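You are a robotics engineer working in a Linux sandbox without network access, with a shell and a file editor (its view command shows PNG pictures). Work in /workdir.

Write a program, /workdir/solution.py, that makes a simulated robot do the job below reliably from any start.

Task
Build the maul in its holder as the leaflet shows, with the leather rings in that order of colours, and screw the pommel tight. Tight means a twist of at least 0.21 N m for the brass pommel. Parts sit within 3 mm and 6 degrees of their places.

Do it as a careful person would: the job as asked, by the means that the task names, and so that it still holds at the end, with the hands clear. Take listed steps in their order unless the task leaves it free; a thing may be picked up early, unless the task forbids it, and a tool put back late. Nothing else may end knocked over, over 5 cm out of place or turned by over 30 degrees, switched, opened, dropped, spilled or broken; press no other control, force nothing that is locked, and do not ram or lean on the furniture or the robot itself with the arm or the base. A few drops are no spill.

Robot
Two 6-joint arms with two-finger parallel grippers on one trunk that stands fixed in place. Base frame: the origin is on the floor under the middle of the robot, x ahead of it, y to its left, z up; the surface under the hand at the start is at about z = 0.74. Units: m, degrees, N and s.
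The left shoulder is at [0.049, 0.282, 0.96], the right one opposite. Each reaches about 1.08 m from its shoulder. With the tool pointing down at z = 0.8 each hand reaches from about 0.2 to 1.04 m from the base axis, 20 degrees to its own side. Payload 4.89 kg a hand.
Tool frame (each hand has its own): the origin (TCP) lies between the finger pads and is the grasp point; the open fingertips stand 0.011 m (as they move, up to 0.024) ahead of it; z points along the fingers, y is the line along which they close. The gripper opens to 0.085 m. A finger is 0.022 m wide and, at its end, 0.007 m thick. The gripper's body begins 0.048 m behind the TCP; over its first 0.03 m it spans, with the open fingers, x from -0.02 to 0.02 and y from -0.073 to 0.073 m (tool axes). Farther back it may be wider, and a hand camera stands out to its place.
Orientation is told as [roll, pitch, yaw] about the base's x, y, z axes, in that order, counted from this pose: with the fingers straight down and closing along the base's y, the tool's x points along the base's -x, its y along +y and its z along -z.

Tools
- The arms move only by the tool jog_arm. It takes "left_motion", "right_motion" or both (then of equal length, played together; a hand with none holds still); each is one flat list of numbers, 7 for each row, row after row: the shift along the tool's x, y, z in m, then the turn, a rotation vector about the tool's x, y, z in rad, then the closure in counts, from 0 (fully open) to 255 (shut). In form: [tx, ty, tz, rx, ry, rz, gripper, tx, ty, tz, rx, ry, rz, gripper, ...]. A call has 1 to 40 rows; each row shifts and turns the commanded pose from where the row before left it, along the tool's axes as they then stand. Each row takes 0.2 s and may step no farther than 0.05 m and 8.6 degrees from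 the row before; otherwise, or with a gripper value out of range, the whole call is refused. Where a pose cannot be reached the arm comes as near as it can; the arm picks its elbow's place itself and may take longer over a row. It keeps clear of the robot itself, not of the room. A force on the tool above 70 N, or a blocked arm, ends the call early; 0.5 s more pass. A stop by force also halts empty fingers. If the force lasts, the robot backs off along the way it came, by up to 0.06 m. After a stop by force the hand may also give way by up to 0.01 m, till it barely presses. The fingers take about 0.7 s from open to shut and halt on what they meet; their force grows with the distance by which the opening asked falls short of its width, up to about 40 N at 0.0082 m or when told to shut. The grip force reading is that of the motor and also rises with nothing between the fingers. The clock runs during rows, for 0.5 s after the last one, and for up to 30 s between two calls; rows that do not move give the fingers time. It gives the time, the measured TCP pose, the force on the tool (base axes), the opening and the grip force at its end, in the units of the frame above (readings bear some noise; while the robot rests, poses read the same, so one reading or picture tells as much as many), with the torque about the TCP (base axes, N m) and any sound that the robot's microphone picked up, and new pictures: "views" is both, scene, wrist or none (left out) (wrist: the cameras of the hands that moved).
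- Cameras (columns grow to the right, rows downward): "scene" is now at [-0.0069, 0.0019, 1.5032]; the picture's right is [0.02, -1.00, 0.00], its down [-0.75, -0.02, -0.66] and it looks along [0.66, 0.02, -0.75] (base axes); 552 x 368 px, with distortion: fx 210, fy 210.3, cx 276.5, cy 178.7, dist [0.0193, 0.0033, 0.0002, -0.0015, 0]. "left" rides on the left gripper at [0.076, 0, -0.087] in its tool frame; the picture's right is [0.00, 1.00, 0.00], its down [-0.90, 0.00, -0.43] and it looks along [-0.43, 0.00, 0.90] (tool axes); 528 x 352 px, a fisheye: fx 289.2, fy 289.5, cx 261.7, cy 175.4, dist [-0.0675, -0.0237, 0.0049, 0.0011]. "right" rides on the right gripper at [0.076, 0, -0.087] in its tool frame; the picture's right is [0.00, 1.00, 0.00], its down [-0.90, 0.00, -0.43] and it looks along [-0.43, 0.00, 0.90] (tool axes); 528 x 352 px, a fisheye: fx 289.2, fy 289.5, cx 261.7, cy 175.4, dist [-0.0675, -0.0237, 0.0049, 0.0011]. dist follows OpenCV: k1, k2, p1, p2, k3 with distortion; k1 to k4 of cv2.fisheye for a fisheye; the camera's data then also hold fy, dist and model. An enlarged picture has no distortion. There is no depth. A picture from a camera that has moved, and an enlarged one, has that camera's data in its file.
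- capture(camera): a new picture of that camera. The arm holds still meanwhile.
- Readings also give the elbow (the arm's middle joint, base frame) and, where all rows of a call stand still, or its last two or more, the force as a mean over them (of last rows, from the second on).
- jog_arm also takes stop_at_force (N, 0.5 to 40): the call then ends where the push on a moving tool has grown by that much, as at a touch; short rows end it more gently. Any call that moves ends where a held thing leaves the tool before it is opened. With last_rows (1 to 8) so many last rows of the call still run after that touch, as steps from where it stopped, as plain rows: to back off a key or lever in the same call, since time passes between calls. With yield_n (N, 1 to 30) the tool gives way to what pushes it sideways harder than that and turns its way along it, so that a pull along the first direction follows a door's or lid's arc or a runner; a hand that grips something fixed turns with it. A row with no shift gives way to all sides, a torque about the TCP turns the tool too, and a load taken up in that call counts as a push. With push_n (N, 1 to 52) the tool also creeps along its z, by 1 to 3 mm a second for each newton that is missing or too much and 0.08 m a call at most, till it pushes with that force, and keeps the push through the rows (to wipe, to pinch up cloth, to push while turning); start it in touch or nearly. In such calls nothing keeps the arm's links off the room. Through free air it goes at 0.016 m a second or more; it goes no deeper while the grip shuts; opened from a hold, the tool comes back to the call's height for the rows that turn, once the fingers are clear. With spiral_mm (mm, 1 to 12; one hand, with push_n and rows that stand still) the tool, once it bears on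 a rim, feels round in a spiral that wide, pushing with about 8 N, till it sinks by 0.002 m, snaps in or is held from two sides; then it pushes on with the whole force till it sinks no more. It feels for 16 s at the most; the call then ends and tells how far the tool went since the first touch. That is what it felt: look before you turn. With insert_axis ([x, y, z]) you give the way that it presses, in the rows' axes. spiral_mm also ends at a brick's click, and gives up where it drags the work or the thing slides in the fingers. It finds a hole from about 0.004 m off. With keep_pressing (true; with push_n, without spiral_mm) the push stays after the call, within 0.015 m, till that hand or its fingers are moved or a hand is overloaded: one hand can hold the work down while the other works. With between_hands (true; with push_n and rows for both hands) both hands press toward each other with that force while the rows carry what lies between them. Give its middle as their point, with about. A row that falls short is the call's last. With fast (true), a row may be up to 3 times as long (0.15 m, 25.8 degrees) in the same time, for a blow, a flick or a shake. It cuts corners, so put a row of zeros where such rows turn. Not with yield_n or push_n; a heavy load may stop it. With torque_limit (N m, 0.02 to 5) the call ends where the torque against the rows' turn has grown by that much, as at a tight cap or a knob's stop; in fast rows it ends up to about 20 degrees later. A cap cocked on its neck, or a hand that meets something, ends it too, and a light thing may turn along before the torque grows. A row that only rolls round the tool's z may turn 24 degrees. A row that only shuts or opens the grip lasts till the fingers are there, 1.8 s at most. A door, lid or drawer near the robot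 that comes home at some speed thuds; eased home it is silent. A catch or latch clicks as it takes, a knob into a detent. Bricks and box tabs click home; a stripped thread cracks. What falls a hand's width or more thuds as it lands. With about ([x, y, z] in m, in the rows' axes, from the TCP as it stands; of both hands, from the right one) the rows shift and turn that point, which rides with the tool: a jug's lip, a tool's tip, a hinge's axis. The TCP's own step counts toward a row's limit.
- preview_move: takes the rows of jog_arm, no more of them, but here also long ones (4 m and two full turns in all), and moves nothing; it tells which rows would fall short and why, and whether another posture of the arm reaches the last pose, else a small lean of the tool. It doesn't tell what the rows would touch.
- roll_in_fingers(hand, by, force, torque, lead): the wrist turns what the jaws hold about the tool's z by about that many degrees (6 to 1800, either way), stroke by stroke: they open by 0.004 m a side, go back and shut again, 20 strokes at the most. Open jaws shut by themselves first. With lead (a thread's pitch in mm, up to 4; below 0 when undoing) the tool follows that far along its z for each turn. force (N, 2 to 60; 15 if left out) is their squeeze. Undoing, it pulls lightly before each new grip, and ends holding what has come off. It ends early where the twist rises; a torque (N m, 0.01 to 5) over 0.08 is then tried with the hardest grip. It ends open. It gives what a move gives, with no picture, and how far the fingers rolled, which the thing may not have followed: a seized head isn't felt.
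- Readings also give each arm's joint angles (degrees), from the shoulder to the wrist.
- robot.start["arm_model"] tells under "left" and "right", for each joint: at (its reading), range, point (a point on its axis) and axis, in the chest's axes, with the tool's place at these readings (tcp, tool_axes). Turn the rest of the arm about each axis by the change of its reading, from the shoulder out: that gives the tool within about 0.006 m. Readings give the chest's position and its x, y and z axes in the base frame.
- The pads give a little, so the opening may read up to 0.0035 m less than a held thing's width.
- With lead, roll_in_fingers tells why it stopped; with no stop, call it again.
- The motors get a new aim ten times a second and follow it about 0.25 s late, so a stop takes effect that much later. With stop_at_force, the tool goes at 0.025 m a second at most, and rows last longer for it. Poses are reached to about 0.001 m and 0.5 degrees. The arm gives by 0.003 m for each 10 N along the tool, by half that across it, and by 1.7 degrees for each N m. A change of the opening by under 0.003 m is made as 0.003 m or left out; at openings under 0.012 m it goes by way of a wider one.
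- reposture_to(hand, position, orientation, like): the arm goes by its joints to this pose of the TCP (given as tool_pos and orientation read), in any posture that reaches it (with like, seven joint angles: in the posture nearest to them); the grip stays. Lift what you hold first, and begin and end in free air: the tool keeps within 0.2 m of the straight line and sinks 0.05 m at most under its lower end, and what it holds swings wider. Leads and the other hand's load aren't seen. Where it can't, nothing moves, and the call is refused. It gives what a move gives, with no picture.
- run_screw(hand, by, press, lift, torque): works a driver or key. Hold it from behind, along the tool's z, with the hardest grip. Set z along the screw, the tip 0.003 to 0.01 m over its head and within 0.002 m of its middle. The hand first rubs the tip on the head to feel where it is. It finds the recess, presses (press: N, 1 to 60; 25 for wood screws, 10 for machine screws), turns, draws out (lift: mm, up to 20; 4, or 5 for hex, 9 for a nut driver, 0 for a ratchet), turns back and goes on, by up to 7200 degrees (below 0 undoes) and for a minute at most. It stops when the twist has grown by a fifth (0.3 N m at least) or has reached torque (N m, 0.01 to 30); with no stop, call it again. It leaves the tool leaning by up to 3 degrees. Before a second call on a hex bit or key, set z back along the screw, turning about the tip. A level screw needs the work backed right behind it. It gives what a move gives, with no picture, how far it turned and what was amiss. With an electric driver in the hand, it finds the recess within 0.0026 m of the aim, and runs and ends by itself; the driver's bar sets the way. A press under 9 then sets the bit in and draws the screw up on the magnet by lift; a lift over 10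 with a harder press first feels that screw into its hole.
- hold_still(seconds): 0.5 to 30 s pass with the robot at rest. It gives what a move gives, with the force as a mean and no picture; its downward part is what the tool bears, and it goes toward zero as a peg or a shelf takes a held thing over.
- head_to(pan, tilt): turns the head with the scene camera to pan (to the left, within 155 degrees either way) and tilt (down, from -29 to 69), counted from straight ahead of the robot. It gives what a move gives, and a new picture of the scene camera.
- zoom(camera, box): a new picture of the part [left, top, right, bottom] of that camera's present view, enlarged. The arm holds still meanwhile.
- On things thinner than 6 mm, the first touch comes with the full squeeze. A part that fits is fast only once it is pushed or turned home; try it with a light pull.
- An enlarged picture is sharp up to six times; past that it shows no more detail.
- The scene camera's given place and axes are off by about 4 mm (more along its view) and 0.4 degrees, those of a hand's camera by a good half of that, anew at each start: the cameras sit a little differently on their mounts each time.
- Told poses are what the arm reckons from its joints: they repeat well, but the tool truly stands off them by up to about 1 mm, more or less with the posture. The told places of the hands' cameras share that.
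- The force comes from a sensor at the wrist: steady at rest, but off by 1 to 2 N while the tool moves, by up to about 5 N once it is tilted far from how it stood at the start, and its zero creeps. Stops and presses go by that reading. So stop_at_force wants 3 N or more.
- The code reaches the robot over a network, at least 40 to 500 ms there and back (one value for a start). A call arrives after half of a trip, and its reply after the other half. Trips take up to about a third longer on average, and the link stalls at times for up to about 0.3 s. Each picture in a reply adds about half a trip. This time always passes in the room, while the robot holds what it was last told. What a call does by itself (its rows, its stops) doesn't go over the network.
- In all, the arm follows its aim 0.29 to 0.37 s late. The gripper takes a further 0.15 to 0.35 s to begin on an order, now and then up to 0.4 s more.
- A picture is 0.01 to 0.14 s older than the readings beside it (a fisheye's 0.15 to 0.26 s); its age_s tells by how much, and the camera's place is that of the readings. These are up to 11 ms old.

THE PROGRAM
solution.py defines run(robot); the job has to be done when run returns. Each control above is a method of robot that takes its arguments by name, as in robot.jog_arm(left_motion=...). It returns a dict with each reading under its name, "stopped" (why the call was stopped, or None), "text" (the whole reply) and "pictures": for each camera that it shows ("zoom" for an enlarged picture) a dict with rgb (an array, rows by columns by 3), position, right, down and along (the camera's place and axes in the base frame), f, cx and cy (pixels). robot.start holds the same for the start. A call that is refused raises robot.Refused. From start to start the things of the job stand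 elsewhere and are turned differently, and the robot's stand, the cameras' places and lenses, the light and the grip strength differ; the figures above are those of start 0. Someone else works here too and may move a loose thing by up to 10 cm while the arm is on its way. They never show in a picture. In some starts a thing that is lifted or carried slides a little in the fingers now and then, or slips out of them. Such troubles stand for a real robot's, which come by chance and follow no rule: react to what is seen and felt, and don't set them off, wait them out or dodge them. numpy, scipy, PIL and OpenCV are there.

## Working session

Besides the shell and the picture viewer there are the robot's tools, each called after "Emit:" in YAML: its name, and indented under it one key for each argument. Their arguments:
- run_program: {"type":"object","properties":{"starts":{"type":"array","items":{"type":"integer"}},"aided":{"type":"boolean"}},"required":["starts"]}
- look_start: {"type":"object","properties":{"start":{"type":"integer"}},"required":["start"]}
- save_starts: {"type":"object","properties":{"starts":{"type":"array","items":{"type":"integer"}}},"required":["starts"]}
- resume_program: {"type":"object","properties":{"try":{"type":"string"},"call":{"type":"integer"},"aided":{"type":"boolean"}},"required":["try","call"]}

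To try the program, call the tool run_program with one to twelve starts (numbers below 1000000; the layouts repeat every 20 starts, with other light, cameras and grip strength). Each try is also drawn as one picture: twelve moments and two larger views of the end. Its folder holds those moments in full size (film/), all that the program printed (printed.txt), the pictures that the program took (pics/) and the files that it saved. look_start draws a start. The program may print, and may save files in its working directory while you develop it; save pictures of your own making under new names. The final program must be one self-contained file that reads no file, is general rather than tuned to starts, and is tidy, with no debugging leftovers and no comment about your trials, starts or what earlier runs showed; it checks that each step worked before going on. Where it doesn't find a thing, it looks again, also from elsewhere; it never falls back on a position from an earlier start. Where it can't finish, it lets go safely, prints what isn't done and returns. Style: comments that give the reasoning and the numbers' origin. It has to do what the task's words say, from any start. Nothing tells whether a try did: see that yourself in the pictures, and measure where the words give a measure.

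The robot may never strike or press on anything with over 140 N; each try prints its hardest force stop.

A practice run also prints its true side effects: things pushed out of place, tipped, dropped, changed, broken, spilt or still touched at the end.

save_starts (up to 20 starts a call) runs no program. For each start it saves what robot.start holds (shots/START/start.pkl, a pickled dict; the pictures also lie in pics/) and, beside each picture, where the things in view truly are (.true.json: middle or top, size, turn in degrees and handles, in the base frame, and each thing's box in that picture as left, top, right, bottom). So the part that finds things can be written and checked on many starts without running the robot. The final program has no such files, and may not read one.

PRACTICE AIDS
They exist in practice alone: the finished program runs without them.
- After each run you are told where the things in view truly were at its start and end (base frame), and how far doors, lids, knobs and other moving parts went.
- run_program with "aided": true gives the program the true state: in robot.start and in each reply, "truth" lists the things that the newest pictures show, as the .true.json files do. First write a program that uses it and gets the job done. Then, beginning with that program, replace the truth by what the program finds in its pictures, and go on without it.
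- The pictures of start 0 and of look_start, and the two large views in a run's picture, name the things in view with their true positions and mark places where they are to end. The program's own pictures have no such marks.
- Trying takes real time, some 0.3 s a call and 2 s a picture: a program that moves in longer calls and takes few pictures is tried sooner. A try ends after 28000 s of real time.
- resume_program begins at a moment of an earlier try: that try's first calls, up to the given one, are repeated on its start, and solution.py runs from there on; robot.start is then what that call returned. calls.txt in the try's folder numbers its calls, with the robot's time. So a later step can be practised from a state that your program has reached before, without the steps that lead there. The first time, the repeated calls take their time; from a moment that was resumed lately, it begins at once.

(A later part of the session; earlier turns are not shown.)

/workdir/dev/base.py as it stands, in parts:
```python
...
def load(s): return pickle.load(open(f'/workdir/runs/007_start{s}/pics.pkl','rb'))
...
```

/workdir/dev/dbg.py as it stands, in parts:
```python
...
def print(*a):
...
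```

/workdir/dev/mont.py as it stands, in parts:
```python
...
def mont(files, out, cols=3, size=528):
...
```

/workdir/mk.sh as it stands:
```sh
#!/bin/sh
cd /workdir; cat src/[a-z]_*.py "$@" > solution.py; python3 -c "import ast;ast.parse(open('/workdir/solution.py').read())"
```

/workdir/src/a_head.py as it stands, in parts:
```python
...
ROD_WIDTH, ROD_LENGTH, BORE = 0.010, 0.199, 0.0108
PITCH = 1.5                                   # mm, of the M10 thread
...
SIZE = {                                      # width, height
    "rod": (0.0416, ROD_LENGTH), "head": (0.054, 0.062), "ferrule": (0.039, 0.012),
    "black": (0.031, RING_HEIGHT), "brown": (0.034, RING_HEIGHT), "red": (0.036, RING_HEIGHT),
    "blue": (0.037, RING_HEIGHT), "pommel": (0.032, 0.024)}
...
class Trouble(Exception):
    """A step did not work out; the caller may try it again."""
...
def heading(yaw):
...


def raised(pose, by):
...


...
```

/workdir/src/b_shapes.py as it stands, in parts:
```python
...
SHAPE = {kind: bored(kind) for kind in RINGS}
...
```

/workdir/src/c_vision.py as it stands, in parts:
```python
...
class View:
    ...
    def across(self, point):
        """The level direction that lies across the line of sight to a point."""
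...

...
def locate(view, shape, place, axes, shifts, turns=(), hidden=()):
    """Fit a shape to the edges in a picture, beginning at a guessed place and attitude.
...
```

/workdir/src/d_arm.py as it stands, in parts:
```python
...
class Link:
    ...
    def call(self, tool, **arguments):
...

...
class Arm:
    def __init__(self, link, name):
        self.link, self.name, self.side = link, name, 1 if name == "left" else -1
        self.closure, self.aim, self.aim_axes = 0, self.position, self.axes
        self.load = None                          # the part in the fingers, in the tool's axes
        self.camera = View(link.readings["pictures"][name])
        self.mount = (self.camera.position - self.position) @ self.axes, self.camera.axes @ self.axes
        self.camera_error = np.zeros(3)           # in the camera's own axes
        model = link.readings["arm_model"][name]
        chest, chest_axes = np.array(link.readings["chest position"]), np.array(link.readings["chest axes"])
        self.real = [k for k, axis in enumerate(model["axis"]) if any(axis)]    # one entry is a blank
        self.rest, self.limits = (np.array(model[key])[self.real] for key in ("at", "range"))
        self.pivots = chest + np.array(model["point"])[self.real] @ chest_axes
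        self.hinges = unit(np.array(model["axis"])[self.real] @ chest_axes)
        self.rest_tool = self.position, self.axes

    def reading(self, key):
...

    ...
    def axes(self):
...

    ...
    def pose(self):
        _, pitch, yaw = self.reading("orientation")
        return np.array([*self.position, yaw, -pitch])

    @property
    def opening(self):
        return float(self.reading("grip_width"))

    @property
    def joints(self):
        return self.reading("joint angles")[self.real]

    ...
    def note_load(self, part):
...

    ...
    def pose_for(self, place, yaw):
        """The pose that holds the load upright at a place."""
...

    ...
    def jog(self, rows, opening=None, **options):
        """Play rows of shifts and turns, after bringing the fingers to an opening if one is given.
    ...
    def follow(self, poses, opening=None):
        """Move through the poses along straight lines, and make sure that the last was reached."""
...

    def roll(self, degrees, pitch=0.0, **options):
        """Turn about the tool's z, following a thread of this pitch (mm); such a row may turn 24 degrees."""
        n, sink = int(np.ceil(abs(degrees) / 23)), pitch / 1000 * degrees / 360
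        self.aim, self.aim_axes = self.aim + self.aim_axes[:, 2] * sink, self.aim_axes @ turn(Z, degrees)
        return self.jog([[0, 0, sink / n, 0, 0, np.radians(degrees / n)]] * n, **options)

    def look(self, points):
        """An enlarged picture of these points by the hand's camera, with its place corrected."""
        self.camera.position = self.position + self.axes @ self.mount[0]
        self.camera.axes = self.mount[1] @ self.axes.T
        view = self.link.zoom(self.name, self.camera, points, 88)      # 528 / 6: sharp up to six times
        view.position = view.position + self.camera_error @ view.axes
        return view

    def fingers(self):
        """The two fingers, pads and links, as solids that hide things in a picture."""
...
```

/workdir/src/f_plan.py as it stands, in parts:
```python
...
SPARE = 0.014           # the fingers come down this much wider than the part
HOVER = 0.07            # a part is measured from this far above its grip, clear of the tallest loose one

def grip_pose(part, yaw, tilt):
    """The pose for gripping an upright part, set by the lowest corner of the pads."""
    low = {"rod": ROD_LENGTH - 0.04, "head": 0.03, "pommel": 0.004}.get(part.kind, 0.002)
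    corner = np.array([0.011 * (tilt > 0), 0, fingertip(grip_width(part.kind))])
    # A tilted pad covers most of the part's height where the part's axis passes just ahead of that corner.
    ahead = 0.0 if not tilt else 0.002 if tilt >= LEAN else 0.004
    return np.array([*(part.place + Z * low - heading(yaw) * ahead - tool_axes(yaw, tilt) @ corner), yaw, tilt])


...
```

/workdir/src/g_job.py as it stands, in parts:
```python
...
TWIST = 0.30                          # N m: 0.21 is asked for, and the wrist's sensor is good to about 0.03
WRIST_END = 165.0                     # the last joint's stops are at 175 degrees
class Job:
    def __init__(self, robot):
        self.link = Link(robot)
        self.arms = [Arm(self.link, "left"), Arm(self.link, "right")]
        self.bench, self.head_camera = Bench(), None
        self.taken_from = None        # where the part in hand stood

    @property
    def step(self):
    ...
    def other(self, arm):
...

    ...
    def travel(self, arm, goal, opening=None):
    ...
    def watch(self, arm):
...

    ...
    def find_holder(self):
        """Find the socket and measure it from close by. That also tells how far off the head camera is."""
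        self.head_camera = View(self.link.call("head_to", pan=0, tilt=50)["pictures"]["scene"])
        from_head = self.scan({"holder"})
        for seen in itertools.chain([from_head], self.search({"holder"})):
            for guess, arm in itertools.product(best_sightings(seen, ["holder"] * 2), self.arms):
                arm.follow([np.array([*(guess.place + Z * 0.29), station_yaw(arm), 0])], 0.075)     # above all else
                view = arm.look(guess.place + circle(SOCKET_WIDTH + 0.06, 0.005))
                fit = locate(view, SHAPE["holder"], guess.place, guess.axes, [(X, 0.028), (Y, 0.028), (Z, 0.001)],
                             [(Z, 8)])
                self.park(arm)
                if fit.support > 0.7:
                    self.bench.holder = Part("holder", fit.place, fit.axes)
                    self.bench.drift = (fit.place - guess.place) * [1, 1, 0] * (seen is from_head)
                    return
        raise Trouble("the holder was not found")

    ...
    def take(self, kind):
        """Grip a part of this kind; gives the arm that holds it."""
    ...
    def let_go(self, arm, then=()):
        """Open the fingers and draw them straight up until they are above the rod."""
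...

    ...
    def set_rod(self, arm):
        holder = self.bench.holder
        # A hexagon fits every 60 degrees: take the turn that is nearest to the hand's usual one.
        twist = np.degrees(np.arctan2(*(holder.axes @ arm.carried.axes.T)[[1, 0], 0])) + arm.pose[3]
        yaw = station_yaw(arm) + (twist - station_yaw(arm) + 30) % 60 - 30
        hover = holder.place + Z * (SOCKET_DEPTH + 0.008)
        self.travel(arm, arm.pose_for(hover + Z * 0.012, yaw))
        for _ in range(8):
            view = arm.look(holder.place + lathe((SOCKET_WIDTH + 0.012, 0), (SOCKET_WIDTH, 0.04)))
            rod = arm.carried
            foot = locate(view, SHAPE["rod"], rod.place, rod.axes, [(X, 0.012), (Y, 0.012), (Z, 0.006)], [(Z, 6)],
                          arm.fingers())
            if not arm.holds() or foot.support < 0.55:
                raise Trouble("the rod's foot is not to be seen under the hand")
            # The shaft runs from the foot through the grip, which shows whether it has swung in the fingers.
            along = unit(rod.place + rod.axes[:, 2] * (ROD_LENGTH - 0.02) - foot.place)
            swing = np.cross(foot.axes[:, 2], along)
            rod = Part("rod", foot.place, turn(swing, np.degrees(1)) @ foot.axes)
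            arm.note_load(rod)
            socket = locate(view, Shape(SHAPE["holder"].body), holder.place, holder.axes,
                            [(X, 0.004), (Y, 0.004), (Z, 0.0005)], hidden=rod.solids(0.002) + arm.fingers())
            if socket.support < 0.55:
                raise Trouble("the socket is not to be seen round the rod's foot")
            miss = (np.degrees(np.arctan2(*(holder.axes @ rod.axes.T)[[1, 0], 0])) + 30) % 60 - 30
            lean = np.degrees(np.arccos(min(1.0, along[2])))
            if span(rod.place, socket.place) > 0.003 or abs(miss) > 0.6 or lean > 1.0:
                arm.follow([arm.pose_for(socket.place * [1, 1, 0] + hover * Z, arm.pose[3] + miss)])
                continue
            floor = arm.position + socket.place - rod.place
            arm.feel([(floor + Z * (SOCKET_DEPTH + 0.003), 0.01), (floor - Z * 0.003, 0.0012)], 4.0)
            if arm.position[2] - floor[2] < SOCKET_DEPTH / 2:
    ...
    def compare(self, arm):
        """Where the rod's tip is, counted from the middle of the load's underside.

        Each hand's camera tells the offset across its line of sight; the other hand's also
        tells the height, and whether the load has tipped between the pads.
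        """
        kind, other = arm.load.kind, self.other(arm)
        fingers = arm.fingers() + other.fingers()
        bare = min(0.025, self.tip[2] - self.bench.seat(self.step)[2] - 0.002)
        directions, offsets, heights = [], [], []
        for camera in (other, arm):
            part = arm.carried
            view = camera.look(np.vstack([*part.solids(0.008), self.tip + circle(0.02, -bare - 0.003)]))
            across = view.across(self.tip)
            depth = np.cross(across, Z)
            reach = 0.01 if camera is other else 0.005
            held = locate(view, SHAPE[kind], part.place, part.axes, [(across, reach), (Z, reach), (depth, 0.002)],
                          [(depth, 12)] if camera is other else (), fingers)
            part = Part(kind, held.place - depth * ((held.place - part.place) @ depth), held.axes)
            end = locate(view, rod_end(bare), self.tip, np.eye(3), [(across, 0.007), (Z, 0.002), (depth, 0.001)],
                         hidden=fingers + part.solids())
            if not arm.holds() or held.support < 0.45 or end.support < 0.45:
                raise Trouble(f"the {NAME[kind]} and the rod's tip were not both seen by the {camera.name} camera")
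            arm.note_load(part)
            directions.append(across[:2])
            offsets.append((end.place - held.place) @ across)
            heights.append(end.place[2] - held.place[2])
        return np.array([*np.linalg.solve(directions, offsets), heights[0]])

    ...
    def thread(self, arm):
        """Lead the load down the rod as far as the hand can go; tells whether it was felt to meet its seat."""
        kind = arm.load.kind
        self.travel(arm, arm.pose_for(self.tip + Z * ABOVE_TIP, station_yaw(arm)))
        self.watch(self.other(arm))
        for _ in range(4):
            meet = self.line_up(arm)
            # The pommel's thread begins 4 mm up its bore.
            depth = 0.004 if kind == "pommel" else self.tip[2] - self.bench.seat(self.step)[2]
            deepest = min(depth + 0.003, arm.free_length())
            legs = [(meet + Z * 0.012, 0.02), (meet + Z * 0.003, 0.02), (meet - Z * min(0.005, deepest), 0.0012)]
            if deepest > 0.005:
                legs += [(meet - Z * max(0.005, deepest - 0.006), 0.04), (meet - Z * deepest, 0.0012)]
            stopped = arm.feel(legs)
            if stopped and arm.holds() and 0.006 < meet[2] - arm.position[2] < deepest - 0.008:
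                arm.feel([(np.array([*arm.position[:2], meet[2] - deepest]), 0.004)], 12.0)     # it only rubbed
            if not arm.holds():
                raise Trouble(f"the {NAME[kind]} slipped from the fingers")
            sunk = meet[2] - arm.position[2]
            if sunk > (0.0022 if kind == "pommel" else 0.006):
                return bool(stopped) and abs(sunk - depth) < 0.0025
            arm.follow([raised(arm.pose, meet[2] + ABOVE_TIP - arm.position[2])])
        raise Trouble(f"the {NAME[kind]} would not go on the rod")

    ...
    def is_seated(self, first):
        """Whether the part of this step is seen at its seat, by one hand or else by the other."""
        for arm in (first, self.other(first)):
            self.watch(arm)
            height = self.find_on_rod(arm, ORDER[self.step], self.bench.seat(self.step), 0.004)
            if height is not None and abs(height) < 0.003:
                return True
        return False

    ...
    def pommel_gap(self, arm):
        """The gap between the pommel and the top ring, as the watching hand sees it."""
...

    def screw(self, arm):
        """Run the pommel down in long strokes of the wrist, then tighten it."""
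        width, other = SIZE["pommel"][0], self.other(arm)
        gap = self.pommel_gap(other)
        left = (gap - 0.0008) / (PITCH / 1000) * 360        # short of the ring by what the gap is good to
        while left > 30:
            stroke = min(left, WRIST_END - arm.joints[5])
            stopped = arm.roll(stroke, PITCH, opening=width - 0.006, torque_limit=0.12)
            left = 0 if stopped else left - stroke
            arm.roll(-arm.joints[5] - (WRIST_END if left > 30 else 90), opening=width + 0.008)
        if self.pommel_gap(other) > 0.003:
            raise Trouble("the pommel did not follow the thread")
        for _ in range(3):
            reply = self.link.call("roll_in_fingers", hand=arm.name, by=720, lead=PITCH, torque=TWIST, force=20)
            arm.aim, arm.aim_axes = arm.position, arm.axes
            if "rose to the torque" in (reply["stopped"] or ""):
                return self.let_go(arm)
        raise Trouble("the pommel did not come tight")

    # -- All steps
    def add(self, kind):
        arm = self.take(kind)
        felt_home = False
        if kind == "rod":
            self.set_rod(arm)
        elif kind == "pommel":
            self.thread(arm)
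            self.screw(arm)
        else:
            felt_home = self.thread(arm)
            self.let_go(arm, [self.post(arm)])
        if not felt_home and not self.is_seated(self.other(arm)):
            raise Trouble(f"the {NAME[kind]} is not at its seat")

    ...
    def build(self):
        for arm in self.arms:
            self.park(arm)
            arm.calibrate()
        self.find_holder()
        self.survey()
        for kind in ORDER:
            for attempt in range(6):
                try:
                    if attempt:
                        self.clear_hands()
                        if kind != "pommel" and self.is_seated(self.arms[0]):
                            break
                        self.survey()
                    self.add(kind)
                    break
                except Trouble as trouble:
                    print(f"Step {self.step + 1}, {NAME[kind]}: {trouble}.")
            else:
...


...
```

```bash
cd /workdir; L=runs/015_start1/log.txt; sed -n '/-- take pommel/,$p' $L | head -42 | cut -c1-220; echo; echo =======; L=runs/015_start3/log.txt; sed -n '/-- take rod/,/-- take head/p' $L | cut -c1-220; sed -n '/-- screw/,$p' $L | cut -c1-260
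```

```text
-- take pommel
#176 466.7 jog_ r [ 519.2 -439.8 1120.2] [0.2, 0.1, -0.1] F [0.2, 1.0, 0.8] T [-0.14, 0.05, -0.01] w 0.0752 0.1   
#177 470.5 jog_ l [625.1 -17.7 837.4] [0.1, -0.1, -45.0] F [-0.5, 0.0, 0.3] T [0.0, -0.06, 0.02] w 0.0452 0.2   
   fit081 pommel sup 0.99 at [624.62 -16.24 740.67] d [-0.05  1.25  0.67] rot [0. 0. 0.]
#179 475.5 jog_ l [624.9 -15.9 768.5] [0.1, -0.1, -45.0] F [-0.6, -0.6, 0.6] T [0.08, -0.07, 0.01] w 0.0452 0.0 {'stop_at_force': 6.0}  
   fit082 pommel sup 0.88 at [624.2  -16.14 740.16] d [-0.42  0.09 -0.51] rot [0. 0. 0.]
#181 478.6 jog_ l [625.  -15.8 768.5] [0.1, -0.2, -45.0] F [-0.65, -0.58, 0.46] T [0.1, -0.08, 0.01] w 0.0304 36.5   
#182 480.2 jog_ l [625.  -15.7 808.3] [0.1, -0.1, -45.0] F [-0.7, -0.3, -1.2] T [0.05, -0.08, -0.02] w 0.0304 36.0   
-- thread left
#183 484.0 jog_ l [ 652.5  129.6 1013.5] [0.1, -0.2, -45.0] F [-0.6, 0.12, -0.98] T [0.05, -0.08, -0.01] w 0.0304 36.3   
#184 488.1 jog_ r [566.5  44.5 979.3] [0.2, -36.0, 44.5] F [0.7, 1.8, -0.4] T [-0.21, 0.06, -0.04] w 0.0752 0.1   
   fit083 pommel sup 0.95 at [651.35 129.67 985.88] d [-0.35  0.41  0.71] rot [ 0.1  0.1 -0. ]
   fit084 other sup 0.91 at [651.56 132.27 951.21] d [0.48 2.86 1.36] rot [0. 0. 0.]
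   fit085 pommel sup 0.98 at [652.23 129.64 985.25] d [ 0.92  0.01 -0.63] rot [0. 0. 0.]
   fit086 other sup 0.87 at [650.35 129.7  950.57] d [-0.73  0.29  0.72] rot [0. 0. 0.]
#187 493.9 jog_ l [650.2 129.7 975.2] [0.0, -0.2, -45.0] F [-0.8, 0.3, 1.1] T [-0.02, -0.02, 0.0] w 0.0304 36.8 {'stop_at_force': 5.0} stopped in row 14 (left hand): FORCE 
-- screw left
   fit087 black sup 0.72 at [649.92 130.39 927.1 ] d [-1.16  0.98  1.74] rot [0. 0. 0.]
   fit088 pommel sup 0.96 at [649.81 130.21 947.51] d [-1.27  0.8   6.15] rot [0. 0. 0.]
#190 497.8 jog_ l [650.3 128.8 974.4] [-0.1, 0.0, 170.2] F [-0.6, 0.9, -0.2] T [0.14, -0.09, 0.0] w 0.0304 22.0 {'torque_limit': 0.12}  
#191 499.8 jog_ l [650.2 127.8 974.6] [-0.2, 0.1, 170.1] F [-0.3, -0.4, 0.1] T [0.06, -0.02, 0.0] w 0.04 0.1   
#192 501.8 jog_ l [650.2 127.  974.6] [-0.3, 0.0, 170.1] F [-0.2, 0.9, 0.3] T [0.1, -0.03, -0.01] w 0.0304 21.4 {'torque_limit': 0.12}  
#193 503.7 jog_ l [649.2 125.9 974.6] [-0.3, 0.1, 169.6] F [-0.4, -0.4, 0.0] T [0.05, -0.05, -0.01] w 0.04 0.0   
#194 505.7 jog_ l [649.2 126.1 974.7] [-0.3, 0.1, 169.6] F [-0.5, 0.2, 2.3] T [0.05, -0.03, -0.01] w 0.0304 21.7 {'torque_limit': 0.12}  
#195 507.6 jog_ l [649.3 125.2 974.7] [-0.8, 0.0, 169.6] F [-0.6, -0.4, 0.3] T [0.05, -0.07, -0.01] w 0.0404 0.0   
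#196 509.6 jog_ l [649.3 124.3 974.7] [-0.8, 0.0, 169.6] F [-0.6, 0.3, 0.1] T [-0.01, -0.07, -0.01] w 0.0304 22.1 {'torque_limit': 0.12}  
#197 511.6 jog_ l [648.4 123.8 974.8] [-0.8, 0.0, 169.1] F [-0.2, 0.1, 0.5] T [0.05, -0.05, -0.01] w 0.0404 0.5   
#198 513.6 jog_ l [648.3 122.9 974.8] [-0.9, 0.0, 169.2] F [-0.6, 0.2, 3.2] T [0.04, -0.04, 0.0] w 0.0308 21.5 {'torque_limit': 0.12}  
#199 515.5 jog_ l [648.6 122.2 974.4] [-0.9, 0.0, 169.2] F [-0.5, 0.7, 0.0] T [-0.03, -0.08, 0.0] w 0.0404 0.5   
#200 517.7 jog_ l [648.4 120.9 974.5] [-1.5, -0.1, 168.8] F [-0.3, 1.0, 0.5] T [0.02, -0.03, 0.02] w 0.0304 21.3 {'torque_limit': 0.12}  
#201 519.5 jog_ l [648.3 120.1 974.6] [-1.5, -0.1, 168.8] F [-0.3, 0.9, 0.3] T [-0.04, -0.04, 0.0] w 0.0404 0.3   
#202 521.6 jog_ l [647.4 119.3 974.8] [-1.7, -0.1, 168.8] F [-0.4, 1.2, 2.8] T [0.08, -0.05, 0.03] w 0.0308 21.7 {'torque_limit': 0.12}  
#203 523.6 jog_ l [647.4 118.6 974.9] [-1.7, -0.1, 168.8] F [-0.6, 0.3, 0.2] T [0.03, -0.07, 0.0] w 0.0404 0.1   
   fit089 black sup 0.73 at [647.75 125.78 927.17] d [-3.33 -3.63  1.81] rot [0. 0. 0.]
   fit090 pommel sup 0.98 at [644.11 121.62 948.14] d [-6.97 -7.78  6.79] rot [0. 0. 0.]
>> Step 13, pommel: the pommel did not follow the thread.
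-- clear_hands
#206 527.8 jog_ l [646.9 118.1 994.6] [-0.1, 0.2, 168.8] F [-0.5, -0.4, -0.2] T [0.06, -0.07, -0.02] w 0.0464 0.0   
-- survey
#207 530.2 jog_ l [ 646.7  117.2 1039.8] [-0.1, 0.2, 168.8] F [-0.6, -0.4, 0.0] T [0.05, -0.07, -0.03] w 0.0464 0.1   
>> Step 13, pommel: the left arm fell short: out of reach.
-- clear_hands

=======
-- take rod
#26 46.6 jog_ r [ 356.6 -227.9  993.6] [-0.1, 0.0, 29.9] F [0.4, 0.1, 0.3] T [-0.01, 0.07, 0.0] w 0.0403 0.0   
   fit006 rod sup 0.99 at [ 354.44 -225.87  740.76] d [-2.22  2.73  0.76] rot [0.   0.   0.28]
#28 51.4 jog_ r [ 354.4 -225.6  924.9] [-0.1, 0.0, 29.9] F [0.0, 0.4, 0.7] T [-0.05, 0.01, 0.01] w 0.0403 0.1 {'stop_at_force': 6.0}  
   fit007 rod sup 1.00 at [ 354.33 -225.73  740.66] d [-0.11  0.13 -0.1 ] rot [ 0.    0.   -0.03]
#30 53.9 jog_ r [ 354.4 -225.6  924.9] [-0.1, 0.0, 29.9] F [0.02, 0.53, 0.66] T [-0.05, 0.02, 0.01] w 0.0099 30.8   
#31 55.4 jog_ r [ 353.9 -225.8  965.4] [0.0, 0.0, 29.9] F [0.3, 0.4, -2.8] T [-0.08, 0.07, -0.01] w 0.0099 30.9   
-- set_rod right
#32 57.5 jog_ r [493.4 -80.9 965.9] [0.3, 0.2, 39.3] F [0.0, 0.0, 0.3] T [0.03, 0.0, 0.0] w 0.0 22.2  stopped in row 7 (right hand): the held thing left the tool 
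>> Step 1, rod: the right arm fell short: stopped in row 7 (right hand): the held thing left the tool; the commanded pose is now the measured one.
-- clear_hands
#33 59.7 jog_ r [493.7 -81.2 990.4] [-0.1, 0.3, 39.2] F [0.1, 0.0, 0.0] T [0.0, 0.01, -0.02] w 0.0239 0.0   
-- is_seated left
#34 63.1 jog_ l [513.3 114.9 979.7] [0.1, -35.6, -45.2] F [0.0, 0.4, 2.3] T [0.12, 0.17, 0.02] w 0.0751 0.1   
   fit008 other sup 0.05 at [600.87  30.48 947.11] d [ 1.08  1.06 -3.3 ] rot [0. 0. 0.]
#36 66.6 jog_ r [515.  -55.3 980.5] [-0.1, -36.1, 45.1] F [-0.1, -0.7, -0.3] T [0.08, -0.05, 0.04] w 0.0757 0.2   
   fit009 other sup 0.22 at [601.1   28.13 948.29] d [ 1.31 -1.29 -2.12] rot [0. 0. 0.]
-- survey
#38 70.0 jog_ l [ 520.6  439.5 1120.6] [0.1, -0.1, 0.0] F [0.0, -0.2, 0.2] T [0.03, 0.0, 0.01] w 0.0751 0.2   
#39 73.4 jog_ r [ 520.2 -440.  1119.7] [-0.1, 0.2, 0.0] F [-0.1, 0.6, 0.3] T [-0.08, 0.01, 0.0] w 0.0757 0.0   
   seen rod(430,-151)0.94 pommel(843,-82)1.00 pommel(737,-83)0.70 pommel(426,-154)0.66 pommel(749,-222)0.66 pommel(749,-222)0.66 brown(477,-75)0.81 head(655,-97)0.73 red(467,27)0.82 black(682,-264)0.85 black(850,-83)0.73
   seen pommel(656,359)0.71 pommel(657,318)0.66 brown(653,172)0.82 brown(720,28)0.85 brown(480,165)0.83 red(467,27)0.82 red(419,163)0.82 black(688,107)0.75
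#43 79.5 jog_ l [ 680.5  199.3 1099.6] [0.2, -0.1, 0.0] F [-0.8, 0.1, 0.2] T [0.0, -0.1, 0.01] w 0.0853 0.1   
#45 82.5 jog_ l [ 520.4  440.1 1120.3] [0.1, -0.2, 0.0] F [0.3, -0.4, 0.2] T [0.06, 0.02, 0.0] w 0.0853 0.0   
   seen brown(723,28)0.85 brown(657,172)0.98 black(692,108)0.83
#46 86.8 jog_ r [ 680.4 -199.4 1099.3] [0.1, 0.0, 0.0] F [0.0, 0.1, 0.2] T [-0.02, 0.0, 0.0] w 0.0853 0.0   
#48 89.8 jog_ r [ 519.4 -440.6 1120.4] [0.1, -0.1, -0.1] F [0.5, 0.5, 0.4] T [-0.05, 0.07, -0.01] w 0.0853 0.1   
   seen pommel(737,-83)0.97 brown(721,29)0.94 black(679,-264)0.90 black(823,-64)0.72 ferrule(751,-223)0.93 blue(567,-180)0.96
-- take rod
#49 95.0 jog_ r [ 429.2 -150.6  993.6] [-0.1, 0.0, 44.9] F [-0.1, 0.2, 0.4] T [-0.03, -0.02, 0.0] w 0.04 0.1   
   fit010 rod sup 0.86 at [ 427.92 -149.46  740.41] d [-1.65  1.88  0.41] rot [0.   0.   1.35]
#51 99.8 jog_ r [ 428.1 -149.3  924.1] [-0.1, 0.0, 44.9] F [-0.2, -0.1, 0.6] T [0.04, -0.02, 0.01] w 0.04 0.0 {'stop_at_force': 6.0}  
   fit011 rod sup 0.98 at [ 427.86 -149.06  740.7 ] d [-0.07  0.4   0.29] rot [0.   0.   0.03]
#53 102.4 jog_ r [ 428.1 -149.2  924.1] [-0.1, 0.0, 44.9] F [-0.12, 0.1, 0.66] T [0.01, 0.0, 0.01] w 0.0096 30.5   
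#54 103.8 jog_ r [ 427.5 -149.4  964.3] [-0.1, 0.0, 44.9] F [0.2, 0.4, -2.4] T [-0.04, 0.04, 0.0] w 0.0096 30.6   
-- set_rod right
#55 106.5 jog_ r [600.6  29.4 966.7] [0.3, -0.1, 58.0] F [-0.3, 0.2, -0.2] T [0.01, -0.04, 0.01] w 0.0099 17.5   
   fit012 rod sup 0.30 at [599.99  30.29 769.3 ] d [  0.57  -0.14 -14.01] rot [ 0.   -0.   -0.28]
>> Step 1, rod: the rod's foot is not to be seen under the hand.
-- clear_hands
-- put_back right
#57 108.3 jog_ r [600.6  28.9 996.7] [0.3, 0.0, 58.0] F [0.2, 0.4, -2.6] T [-0.02, 0.03, -0.02] w 0.0099 30.6   
#58 111.1 jog_ r [ 427.4 -149.5  954.3] [0.1, 0.0, 44.9] F [0.5, 0.6, -0.6] T [-0.04, 0.03, -0.01] w 0.0096 30.9   
#59 112.1 jog_ r [ 428.3 -149.3  954.6] [0.1, 0.2, 44.9] F [0.2, 0.2, -2.0] T [-0.06, 0.08, -0.02] w 0.0096 30.5 {'stop_at_force': 4.0} stopped in row 1 (right hand): FORCE 
#60 114.1 jog_ r [ 427.5 -149.5  990.4] [0.1, 0.2, 44.9] F [0.4, 0.2, 0.1] T [-0.02, 0.07, -0.01] w 0.0244 0.1   
-- is_seated left
#61 117.7 jog_ l [515.7 114.4 980. ] [0.1, -36.1, -45.0] F [0.1, 0.0, 2.4] T [0.17, 0.21, 0.04] w 0.0751 0.1   
   fit013 other sup 0.04 at [601.09  30.83 948.66] d [ 1.3   1.41 -1.76] rot [0. 0. 0.]
#63 121.2 jog_ r [514.7 -55.2 980.5] [-0.3, -36.1, 45.0] F [-0.3, -1.0, -0.3] T [0.11, -0.08, 0.04] w 0.0757 0.1   
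   fit014 other sup 0.21 at [600.69  28.46 947.54] d [ 0.89 -0.97 -2.87] rot [0. 0. 0.]
-- survey
#65 124.7 jog_ l [ 520.1  439.2 1119.7] [0.0, -0.3, -0.1] F [0.3, -0.3, 0.1] T [0.07, 0.04, 0.0] w 0.0751 0.0   
#66 128.0 jog_ r [ 520.2 -439.7 1119.7] [-0.1, 0.0, 0.1] F [0.0, 0.8, -0.1] T [-0.11, 0.03, 0.02] w 0.0757 0.0   
   seen rod(453,-128)0.92 pommel(843,-82)1.00 pommel(737,-83)0.70 pommel(749,-222)0.69 pommel(749,-222)0.66 brown(477,-75)0.81 head(655,-97)0.73 red(467,27)0.82 black(681,-264)0.84 black(850,-83)0.72 ferrule(752,-222)0.9
   seen pommel(656,360)0.69 pommel(657,318)0.66 brown(653,172)0.84 brown(720,28)0.86 brown(480,165)0.83 red(467,27)0.82 red(419,163)0.82 black(688,107)0.73
#70 134.3 jog_ l [ 680.1  199.2 1099.5] [-0.1, 0.0, -0.1] F [-0.3, 0.2, 0.0] T [0.0, -0.03, 0.0] w 0.0853 0.1   
#72 137.4 jog_ l [ 520.2  439.9 1121.1] [-0.1, -0.1, -0.1] F [-0.2, -0.4, 0.5] T [0.07, -0.01, 0.0] w 0.0853 0.1   
   seen brown(722,29)0.82 brown(657,172)0.98 black(691,108)0.84
#73 141.6 jog_ r [ 680.1 -199.1 1099.8] [-0.1, 0.0, 0.1] F [0.2, -0.1, 0.2] T [0.03, 0.05, 0.0] w 0.0853 0.1   
#75 144.6 jog_ r [ 520.  -440.2 1119.7] [0.1, -0.1, 0.1] F [0.1, 0.4, 0.1] T [-0.06, 0.01, -0.01] w 0.0853 0.1   
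   seen pommel(737,-82)0.95 brown(722,29)0.93 black(680,-263)0.90 black(824,-64)0.72 ferrule(751,-222)0.93 ferrule(823,-68)0.65 blue(567,-180)0.94
-- take rod
#76 149.7 jog_ r [ 452.6 -127.6  993.9] [0.1, -0.2, 45.0] F [0.4, 0.3, 0.4] T [-0.04, 0.07, -0.02] w 0.0403 0.0   
   fit015 rod sup 0.87 at [ 451.47 -125.29  740.52] d [-1.33  2.25  0.52] rot [ 0.   0.  -0.2]
#78 154.5 jog_ r [ 451.9 -125.2  923.7] [0.1, -0.2, 45.0] F [0.2, 0.3, 0.5] T [-0.03, 0.03, 0.0] w 0.0403 0.1 {'stop_at_force': 6.0}  
   fit016 rod sup 0.99 at [ 451.21 -125.54  740.74] d [-0.26 -0.26  0.21] rot [0.   0.   0.06]
#80 157.0 jog_ r [ 451.9 -125.2  923.8] [0.1, -0.2, 45.0] F [0.1, 0.31, 0.56] T [-0.04, 0.01, 0.01] w 0.0096 31.0   
#81 158.4 jog_ r [ 451.8 -125.4  964.5] [0.1, -0.2, 45.0] F [0.2, 0.7, -2.3] T [-0.1, 0.01, -0.01] w 0.0096 31.1   
-- set_rod right
#82 161.0 jog_ r [599.9  30.2 964.4] [0.0, 0.0, 58.1] F [0.0, 0.2, -2.2] T [-0.03, 0.0, 0.01] w 0.0096 31.1   
   fit017 rod sup 0.98 at [599.67  29.15 782.3 ] d [0.43 0.16 0.96] rot [ 0.   -0.   -0.06]
   fit018 other sup 0.97 at [600.46  30.75 753.08] d [0.67 1.32 1.67] rot [0. 0. 0.]
#84 165.8 jog_ r [601.   32.  936.1] [0.0, 0.0, 58.0] F [0.2, 0.0, -1.9] T [-0.01, 0.04, 0.0] w 0.0096 30.8 {'stop_at_force': 4.0} stopped in row 17 (right hand): FORCE 
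#85 168.1 jog_ r [600.6  32.1 990.7] [0.0, 0.0, 58.0] F [0.3, 0.0, 0.1] T [-0.01, 0.06, -0.02] w 0.0244 0.0   
-- is_seated left
#86 171.7 jog_ l [514.8 114.6 981.5] [-0.2, -36.0, -45.1] F [0.4, 0.7, 2.0] T [0.05, 0.2, -0.01] w 0.0751 0.0   
   fit019 other sup 0.75 at [600.57  29.71 947.64] d [ 0.77  0.29 -2.77] rot [0. 0. 0.]
-- take head
-- screw right
   fit094 black sup 0.85 at [601.29  28.19 925.72] d [ 1.49 -1.24 -0.19] rot [0. 0. 0.]
   fit095 pommel sup 0.95 at [599.69  30.39 946.81] d [-0.11  0.96  4.9 ] rot [0. 0. 0.]
#228 522.0 jog_ r [600.1  30.5 975.2] [0.0, 0.1, -136.0] F [-0.7, 0.0, -0.3] T [-0.04, -0.01, 0.0] w 0.0307 18.8 {'torque_limit': 0.12}  
#229 526.8 jog_ r [600.1  30.7 975.2] [0.3, -0.1, -166.2] F [0.0, 0.4, 0.0] T [-0.05, 0.01, -0.01] w 0.0403 0.0   
#230 532.8 jog_ r [600.2  31.  973.8] [0.0, 0.0, -136.0] F [-0.5, 0.0, 0.3] T [-0.07, -0.02, -0.02] w 0.0307 17.9 {'torque_limit': 0.12}  
#231 537.5 jog_ r [600.1  31.2 973.9] [0.0, 0.0, -166.2] F [0.1, 0.0, 0.1] T [-0.02, 0.03, -0.01] w 0.0403 0.1   
#232 543.3 jog_ r [600.3  30.6 972.5] [0.0, -0.1, -136.2] F [-0.2, 0.7, 0.6] T [-0.1, 0.02, -0.03] w 0.0307 18.5 {'torque_limit': 0.12}  
#233 548.1 jog_ r [600.2  30.9 972. ] [0.0, 0.0, -166.0] F [0.2, 0.2, -0.3] T [-0.02, 0.05, 0.0] w 0.0403 0.1   
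#234 553.3 jog_ r [600.4  30.9 970.7] [0.0, 0.1, -136.1] F [-0.9, 0.7, 0.0] T [-0.01, 0.03, 0.0] w 0.0307 18.0 {'torque_limit': 0.12}  
#235 558.0 jog_ r [600.3  31.1 970.7] [0.0, 0.1, -166.1] F [0.4, 0.0, 0.3] T [0.01, 0.06, 0.0] w 0.0403 0.0   
#236 562.8 jog_ r [600.1  30.9 969.2] [0.0, -0.1, -136.2] F [0.3, 0.3, -0.2] T [-0.06, 0.0, 0.01] w 0.0307 18.0 {'torque_limit': 0.12}  
#237 567.6 jog_ r [600.4  30.8 968.9] [-0.1, -0.1, -166.2] F [0.1, 0.5, -0.1] T [-0.07, 0.02, -0.01] w 0.0403 0.1   
#238 573.0 jog_ r [600.4  31.1 967.5] [0.0, -0.2, -136.1] F [0.4, 0.0, 0.2] T [-0.05, 0.05, 0.01] w 0.0307 18.4 {'torque_limit': 0.12}  
#239 577.8 jog_ r [600.2  31.3 967.3] [-0.1, -0.1, -166.3] F [-0.3, 0.2, -0.1] T [-0.03, -0.07, -0.01] w 0.0403 0.1   
#240 583.3 jog_ r [600.2  30.8 966. ] [-0.1, 0.1, -136.0] F [-0.2, 0.6, 0.3] T [-0.08, -0.03, 0.04] w 0.0307 18.1 {'torque_limit': 0.12}  
#241 588.1 jog_ r [600.2  31.  966. ] [0.2, -0.1, -166.1] F [0.0, 0.3, 0.4] T [-0.04, 0.01, -0.01] w 0.0403 0.1   
#242 589.9 jog_ r [600.2  30.7 966.1] [0.1, -0.1, -169.7] F [-0.5, 0.2, -0.2] T [-0.08, -0.01, -0.19] w 0.0304 17.6 {'torque_limit': 0.12} stopped in row 4 (right hand): the torque grew by the amount asked 
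#243 592.5 jog_ r [600.1  30.8 966. ] [0.1, -0.1, 119.4] F [0.4, 0.3, 0.1] T [-0.06, 0.06, -0.01] w 0.0403 0.0   
   fit096 black sup 0.52 at [600.06  29.53 926.9 ] d [0.26 0.1  0.99] rot [0. 0. 0.]
   fit097 pommel sup 0.90 at [599.34  30.77 937.97] d [-0.45  1.34 -3.94] rot [0. 0. 0.]
#246 607.7 roll r [599.8  31.1 965.9] [0.0, 0.2, 80.3] F [-0.13, 0.39, -0.11] T [-0.07, -0.05, 0.0] w 0.0481 0.2 {'hand': 'right', 'by': 720, 'lead': 1.5, 'torque': 0.3, 'force': 20} the twist at the wrist rose to the torque asked for ['fingers rolled: 29.0', 
#247 609.7 jog_ r [599.9  31.1 990.4] [0.0, 0.2, 80.3] F [-0.1, 0.1, -0.5] T [-0.02, -0.02, 0.0] w 0.052 0.2   
-- is_seated left
   fit098 pommel sup 0.92 at [599.08  30.6  937.89] d [-0.72  1.18  0.98] rot [0. 0. 0.]
>> The maul is built and its pommel is tight.
-- clear_hands
#249 613.1 jog_ l [ 519.5  439.4 1119.7] [-0.1, 0.1, 0.3] F [0.2, -0.1, 0.9] T [0.03, 0.03, -0.01] w 0.0757 0.1   
#250 617.1 jog_ r [ 521.4 -440.7 1119.4] [-0.1, 0.0, 0.1] F [0.0, 0.4, 0.1] T [-0.07, 0.0, -0.01] w 0.052 0.0   
```

```bash
cd /workdir && python3 - <<'EOF'
import sys; sys.path.insert(0,'dev'); from mont import mont
a='runs/015_start3/'; b='runs/015_start1/'
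mont([a+'fit019_other.jpg',a+'fit012_rod.jpg',a+'fit096_black.jpg',b+'fit084_other.jpg',b+'fit086_other.jpg',b+'fit087_black.jpg'],'pics/v.png',3,400)
EOF
grep -h "fit.* other" runs/015_start[13]/log.txt runs/014_start0/log.txt | awk '{print $4}' | sort | awk '{a[NR]=$1} END{print a[1],a[2],a[3],a[int(NR/10)],a[int(NR/2)],NR}'; for k in head ferrule black brown red blue pommel; do echo -n "$k: "; grep -h "fit.* $k " runs/015_start[13]/log.txt runs/014_start0/log.txt | awk '{print $4}' | sort | head -8 | tr '\n' ' '; echo; done
```

```text
0.00 0.04 0.05 0.77 0.87 82
head: 0.58 0.59 0.65 0.74 0.78 0.78 0.81 0.88 
ferrule: 0.07 0.13 0.93 0.93 0.94 0.96 0.96 0.96 
black: 0.52 0.72 0.73 0.77 0.85 0.91 0.92 0.92 
brown: 0.77 0.78 0.80 0.88 0.89 0.89 0.91 0.91 
red: 0.03 0.29 0.30 0.84 0.89 0.90 0.92 0.92 
blue: 0.86 0.92 0.93 0.93 0.94 0.95 0.96 0.97 
pommel: 0.88 0.90 0.92 0.93 0.95 0.95 0.95 0.95 
```

View /workdir/pics/v.png

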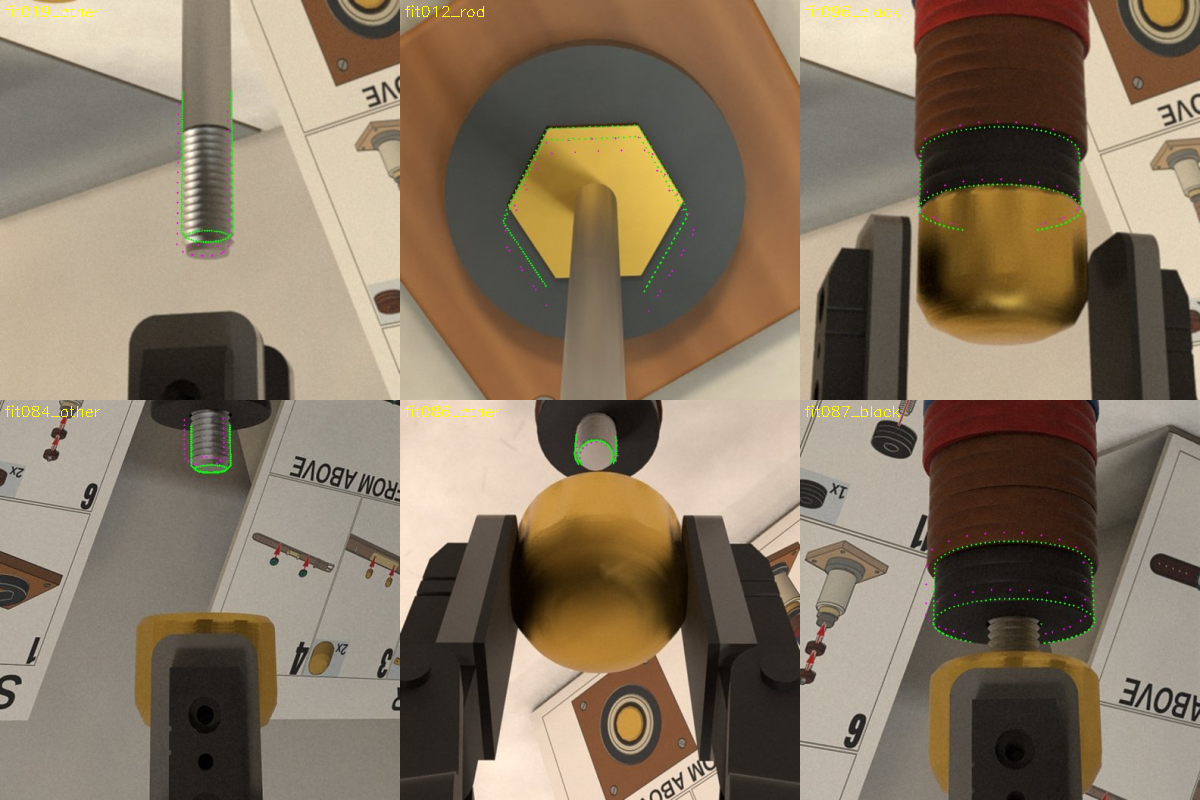

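```bash
cd /workdir && cat > dev/ed.py <<'EOF'
def sub(p, old, new):
    p='/workdir/src/'+p; s=open(p).read(); assert s.count(old)==1,(p,old,s.count(old)); open(p,'w').write(s.replace(old,new))
def between(p, a, b, new):
    p='/workdir/src/'+p; s=open(p).read(); assert s.count(a)==1,(p,a,s.count(a)); i=s.index(a); j=s.index(b,i); open(p,'w').write(s[:i]+new+s[j:])
EOF
python3 - <<'EOF'
exec(open('/workdir/dev/ed.py').read())
sub('d_arm.py','''        self.rest_tool = self.position, self.axes
''','''        self.rest_tool, self.rest_yaw = (self.position, self.axes), self.reading("orientation")[2]
''')
sub('d_arm.py','''        _, pitch, yaw = self.reading("orientation")
        return np.array([*self.position, yaw, -pitch])
''','''        _, pitch, yaw = self.reading("orientation")
        # The yaw is counted on past half a turn, as the joints have gone, so that they unwind the right way.
        wound = self.rest_yaw + (self.joints - self.rest) @ self.hinges[:, 2]
        return np.array([*self.position, yaw + 360 * round((wound - yaw) / 360), -pitch])

    @property
    def wrist(self):
        """The last joint's angle, counted about the tool's z; the two arms count it opposite ways."""
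        return self.joints[5] * np.sign(self.hinges[5] @ self.rest_tool[1][:, 2])
''')
sub('d_arm.py','''    def roll(self, degrees, pitch=0.0, **options):''','''    def roll(self, degrees, pitch=0.0, step=23.0, **options):''')
sub('d_arm.py','''        n, sink = int(np.ceil(abs(degrees) / 23)), pitch''','''        n, sink = int(abs(degrees) / step) + 1, pitch''')
sub('f_plan.py','HOVER = 0.07 ','HOVER = 0.085')
sub('f_plan.py','"rod": ROD_LENGTH - 0.04','"rod": ROD_LENGTH - 0.06')
sub('g_job.py','''                fit = locate(view, SHAPE["holder"], guess.place, guess.axes, [(X, 0.028), (Y, 0.028), (Z, 0.001)],
                             [(Z, 8)])
''','''                fit = locate(view, SHAPE["holder"], guess.place, guess.axes, [(X, 0.028), (Y, 0.028)], [(Z, 8)])
''')
sub('g_job.py','''rod.place, rod.axes, [(X, 0.012), (Y, 0.012), (Z, 0.006)], [(Z, 6)],
                          arm.fingers())''','''rod.place, rod.axes,
                          [(view.across(rod.place), 0.006), (Z, 0.04), (heading(yaw), 0.012)], [(Z, 6)], arm.fingers())''')
sub('g_job.py','''            arm.note_load(rod)
''','''            arm.note_load(rod)
            if rod.place[2] < hover[2] - 0.004:        # it has slid down in the fingers
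                arm.follow([raised(arm.pose, hover[2] - rod.place[2])])
                continue
''')
sub('g_job.py','[(across, 0.007), (Z, 0.002), (depth, 0.001)]','[(across, 0.007), (Z, 0.0006), (depth, 0.001)]')
between('g_job.py','    def screw(self, arm):','    # -- All steps','''    def run_down(self, arm):
        """Screw the pommel down to the top ring, in strokes over the wrist's whole range and with a light grip."""
        width = SIZE["pommel"][0]
        for _ in range(3):
            gap = self.pommel_gap(self.other(arm))
            if gap < 0.001:
                return
            left = gap / (PITCH / 1000) * 360
            while left > 0:
                if arm.wrist > 60:
                    arm.roll(-WRIST_END - arm.wrist, opening=width + 0.008)
                stroke = WRIST_END - arm.wrist
                if arm.roll(stroke, PITCH, opening=width - 0.006, torque_limit=0.1):
                    left = 0
                left -= stroke
        raise Trouble("the pommel did not follow the thread")

    def tighten(self, arm):
        """Turn on slowly with the hardest grip until the wrist feels the twist; gives that twist."""
        width = SIZE["pommel"][0]
        for _ in range(5):
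            arm.roll(-60 - arm.wrist, opening=width + 0.008)
            idle = arm.twist()
            arm.jog([], width - 0.01)
            while arm.wrist < WRIST_END - 30:
                # Rows of 2 degrees, since the stop comes 0.3 s late.
                arm.roll(WRIST_END - arm.wrist, PITCH, 2.0, torque_limit=max(0.04, TWIST - (arm.twist() - idle)))
                twist = arm.twist() - idle
                if twist > TWIST - 0.04:
                    return twist
        raise Trouble("the pommel did not come tight")

''')
sub('d_arm.py','''    def look(self, points):''','''    def twist(self):
        """The torque with which the hand, at rest, turns about its z."""
        self.link.call("hold_still", seconds=0.5)
        return float(-self.reading("ft_torque") @ self.axes[:, 2] * TORQUE_SIGN)

    def look(self, points):''')
sub('d_arm.py',' * TORQUE_SIGN','')
sub('g_job.py','''            self.screw(arm)
''','''            self.run_down(arm)
            twist = self.tighten(arm)
            self.let_go(arm)
            print(f"The pommel held a twist of {twist:.2f} N m.")
''')
sub('g_job.py','abs(height) < 0.003','abs(height) < 0.0045')
sub('g_job.py','''        self.taken_from = None        # where the part in hand stood
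''','''        self.taken_from = None        # where the part in hand stood
        self.over_rod = False         # whether the part of this step has been over its seat
''')
sub('g_job.py','''        self.travel(arm, arm.pose_for(hover + Z * 0.012, yaw))
''','''        self.travel(arm, arm.pose_for(hover + Z * 0.012, yaw))
        self.over_rod = True
''')
sub('g_job.py','''        self.watch(self.other(arm))
        for _ in range(4):''','''        self.over_rod = True
        self.watch(self.other(arm))
        for _ in range(4):''')
sub('g_job.py','''        arm = self.take(kind)
''','''        self.over_rod = False
        arm = self.take(kind)
''')
sub('g_job.py','if kind != "pommel" and self.is_seated','if self.over_rod and kind != "pommel" and self.is_seated')
EOF
grep -n "T \[" runs/015_start3/log.txt | sed -n '/#24[0-3]/p' | cut -c1-150; python3 - <<'EOF'
import pickle,numpy as np
s=pickle.load(open('/workdir/shots/0/start.pkl','rb'))
for h in ('left','right'): print(np.round(s['arm_model'][h]['axis'],2).tolist())
EOF
grep -h "^#24[0-9]" -r runs/015_start3/log.txt >/dev/null; sed -n 1,3p runs/015_start3/calls.txt | cut -c1-200
```

```text
307:#240 583.3 jog_ r [600.2  30.8 966. ] [-0.1, 0.1, -136.0] F [-0.2, 0.6, 0.3] T [-0.08, -0.03, 0.04] w 0.0307 18.1 {'torque_limit': 0.12}  
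308:#241 588.1 jog_ r [600.2  31.  966. ] [0.2, -0.1, -166.1] F [0.0, 0.3, 0.4] T [-0.04, 0.01, -0.01] w 0.0403 0.1   
309:#242 589.9 jog_ r [600.2  30.7 966.1] [0.1, -0.1, -169.7] F [-0.5, 0.2, -0.2] T [-0.08, -0.01, -0.19] w 0.0304 17.6 {'torque_limit': 0.12} stopped
310:#243 592.5 jog_ r [600.1  30.8 966. ] [0.1, -0.1, 119.4] F [0.4, 0.3, 0.1] T [-0.06, 0.06, -0.01] w 0.0403 0.0   
[[0.0, 0.0, -1.0], [0.08, 1.0, 0.0], [0.0, 0.0, 0.0], [0.08, 1.0, 0.0], [-0.08, -1.0, 0.0], [1.0, -0.08, 0.0], [-0.0, 0.0, 1.0]]
[[0.0, 0.0, 1.0], [0.13, 0.99, 0.0], [0.0, 0.0, 0.0], [0.13, 0.99, 0.0], [-0.13, -0.99, 0.0], [-0.99, 0.13, -0.0], [0.0, -0.0, -1.0]]
1 3.1 s jog_arm
2 4.9 s jog_arm
3 5.1 s zoom
```

```bash
cd /workdir && python3 - <<'EOF'
exec(open('/workdir/dev/ed.py').read())
between('g_job.py','    def run_down(self, arm):','    # -- All steps','''    def run_down(self, arm):
        """Screw the pommel down to the top ring, in strokes over the wrist's whole range and with a light grip."""
        width = SIZE["pommel"][0]
        for _ in range(3):
            gap = self.pommel_gap(self.other(arm))
            # The gap is good to about 1 mm. The strokes slow down that far from the ring, and go on past it.
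            for left, step in ((gap - 0.0012, 23.0), (0.003, 6.0)):
                left *= 360 / (PITCH / 1000)
                while left > 0:
                    if arm.wrist > WRIST_END - 60:
                        arm.roll(-WRIST_END - arm.wrist, opening=width + 0.008)
                        arm.jog([], width - 0.006)
                    stroke = min(left, WRIST_END - arm.wrist)
                    left -= stroke
                    if arm.roll(stroke, PITCH, step, torque_limit=0.1):
                        if self.pommel_gap(self.other(arm)) < 0.0015:
                            return
        raise Trouble("the pommel did not follow the thread")

    def tighten(self, arm):
        """Turn on bit by bit with the hardest grip until the wrist feels the twist; gives that twist."""
        width = SIZE["pommel"][0]
        for _ in range(3):
            arm.roll(-60 - arm.wrist, opening=width + 0.008)
            idle = arm.twist()
            arm.jog([], width - 0.01)
            while arm.wrist < 60:
                arm.roll(4.0, PITCH)
                twist = arm.twist() - idle
                if twist > TWIST:
                    return twist
        raise Trouble("the pommel did not come tight")

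''')
EOF
./mk.sh dev/dbg.py
```

```text
(no output)
```

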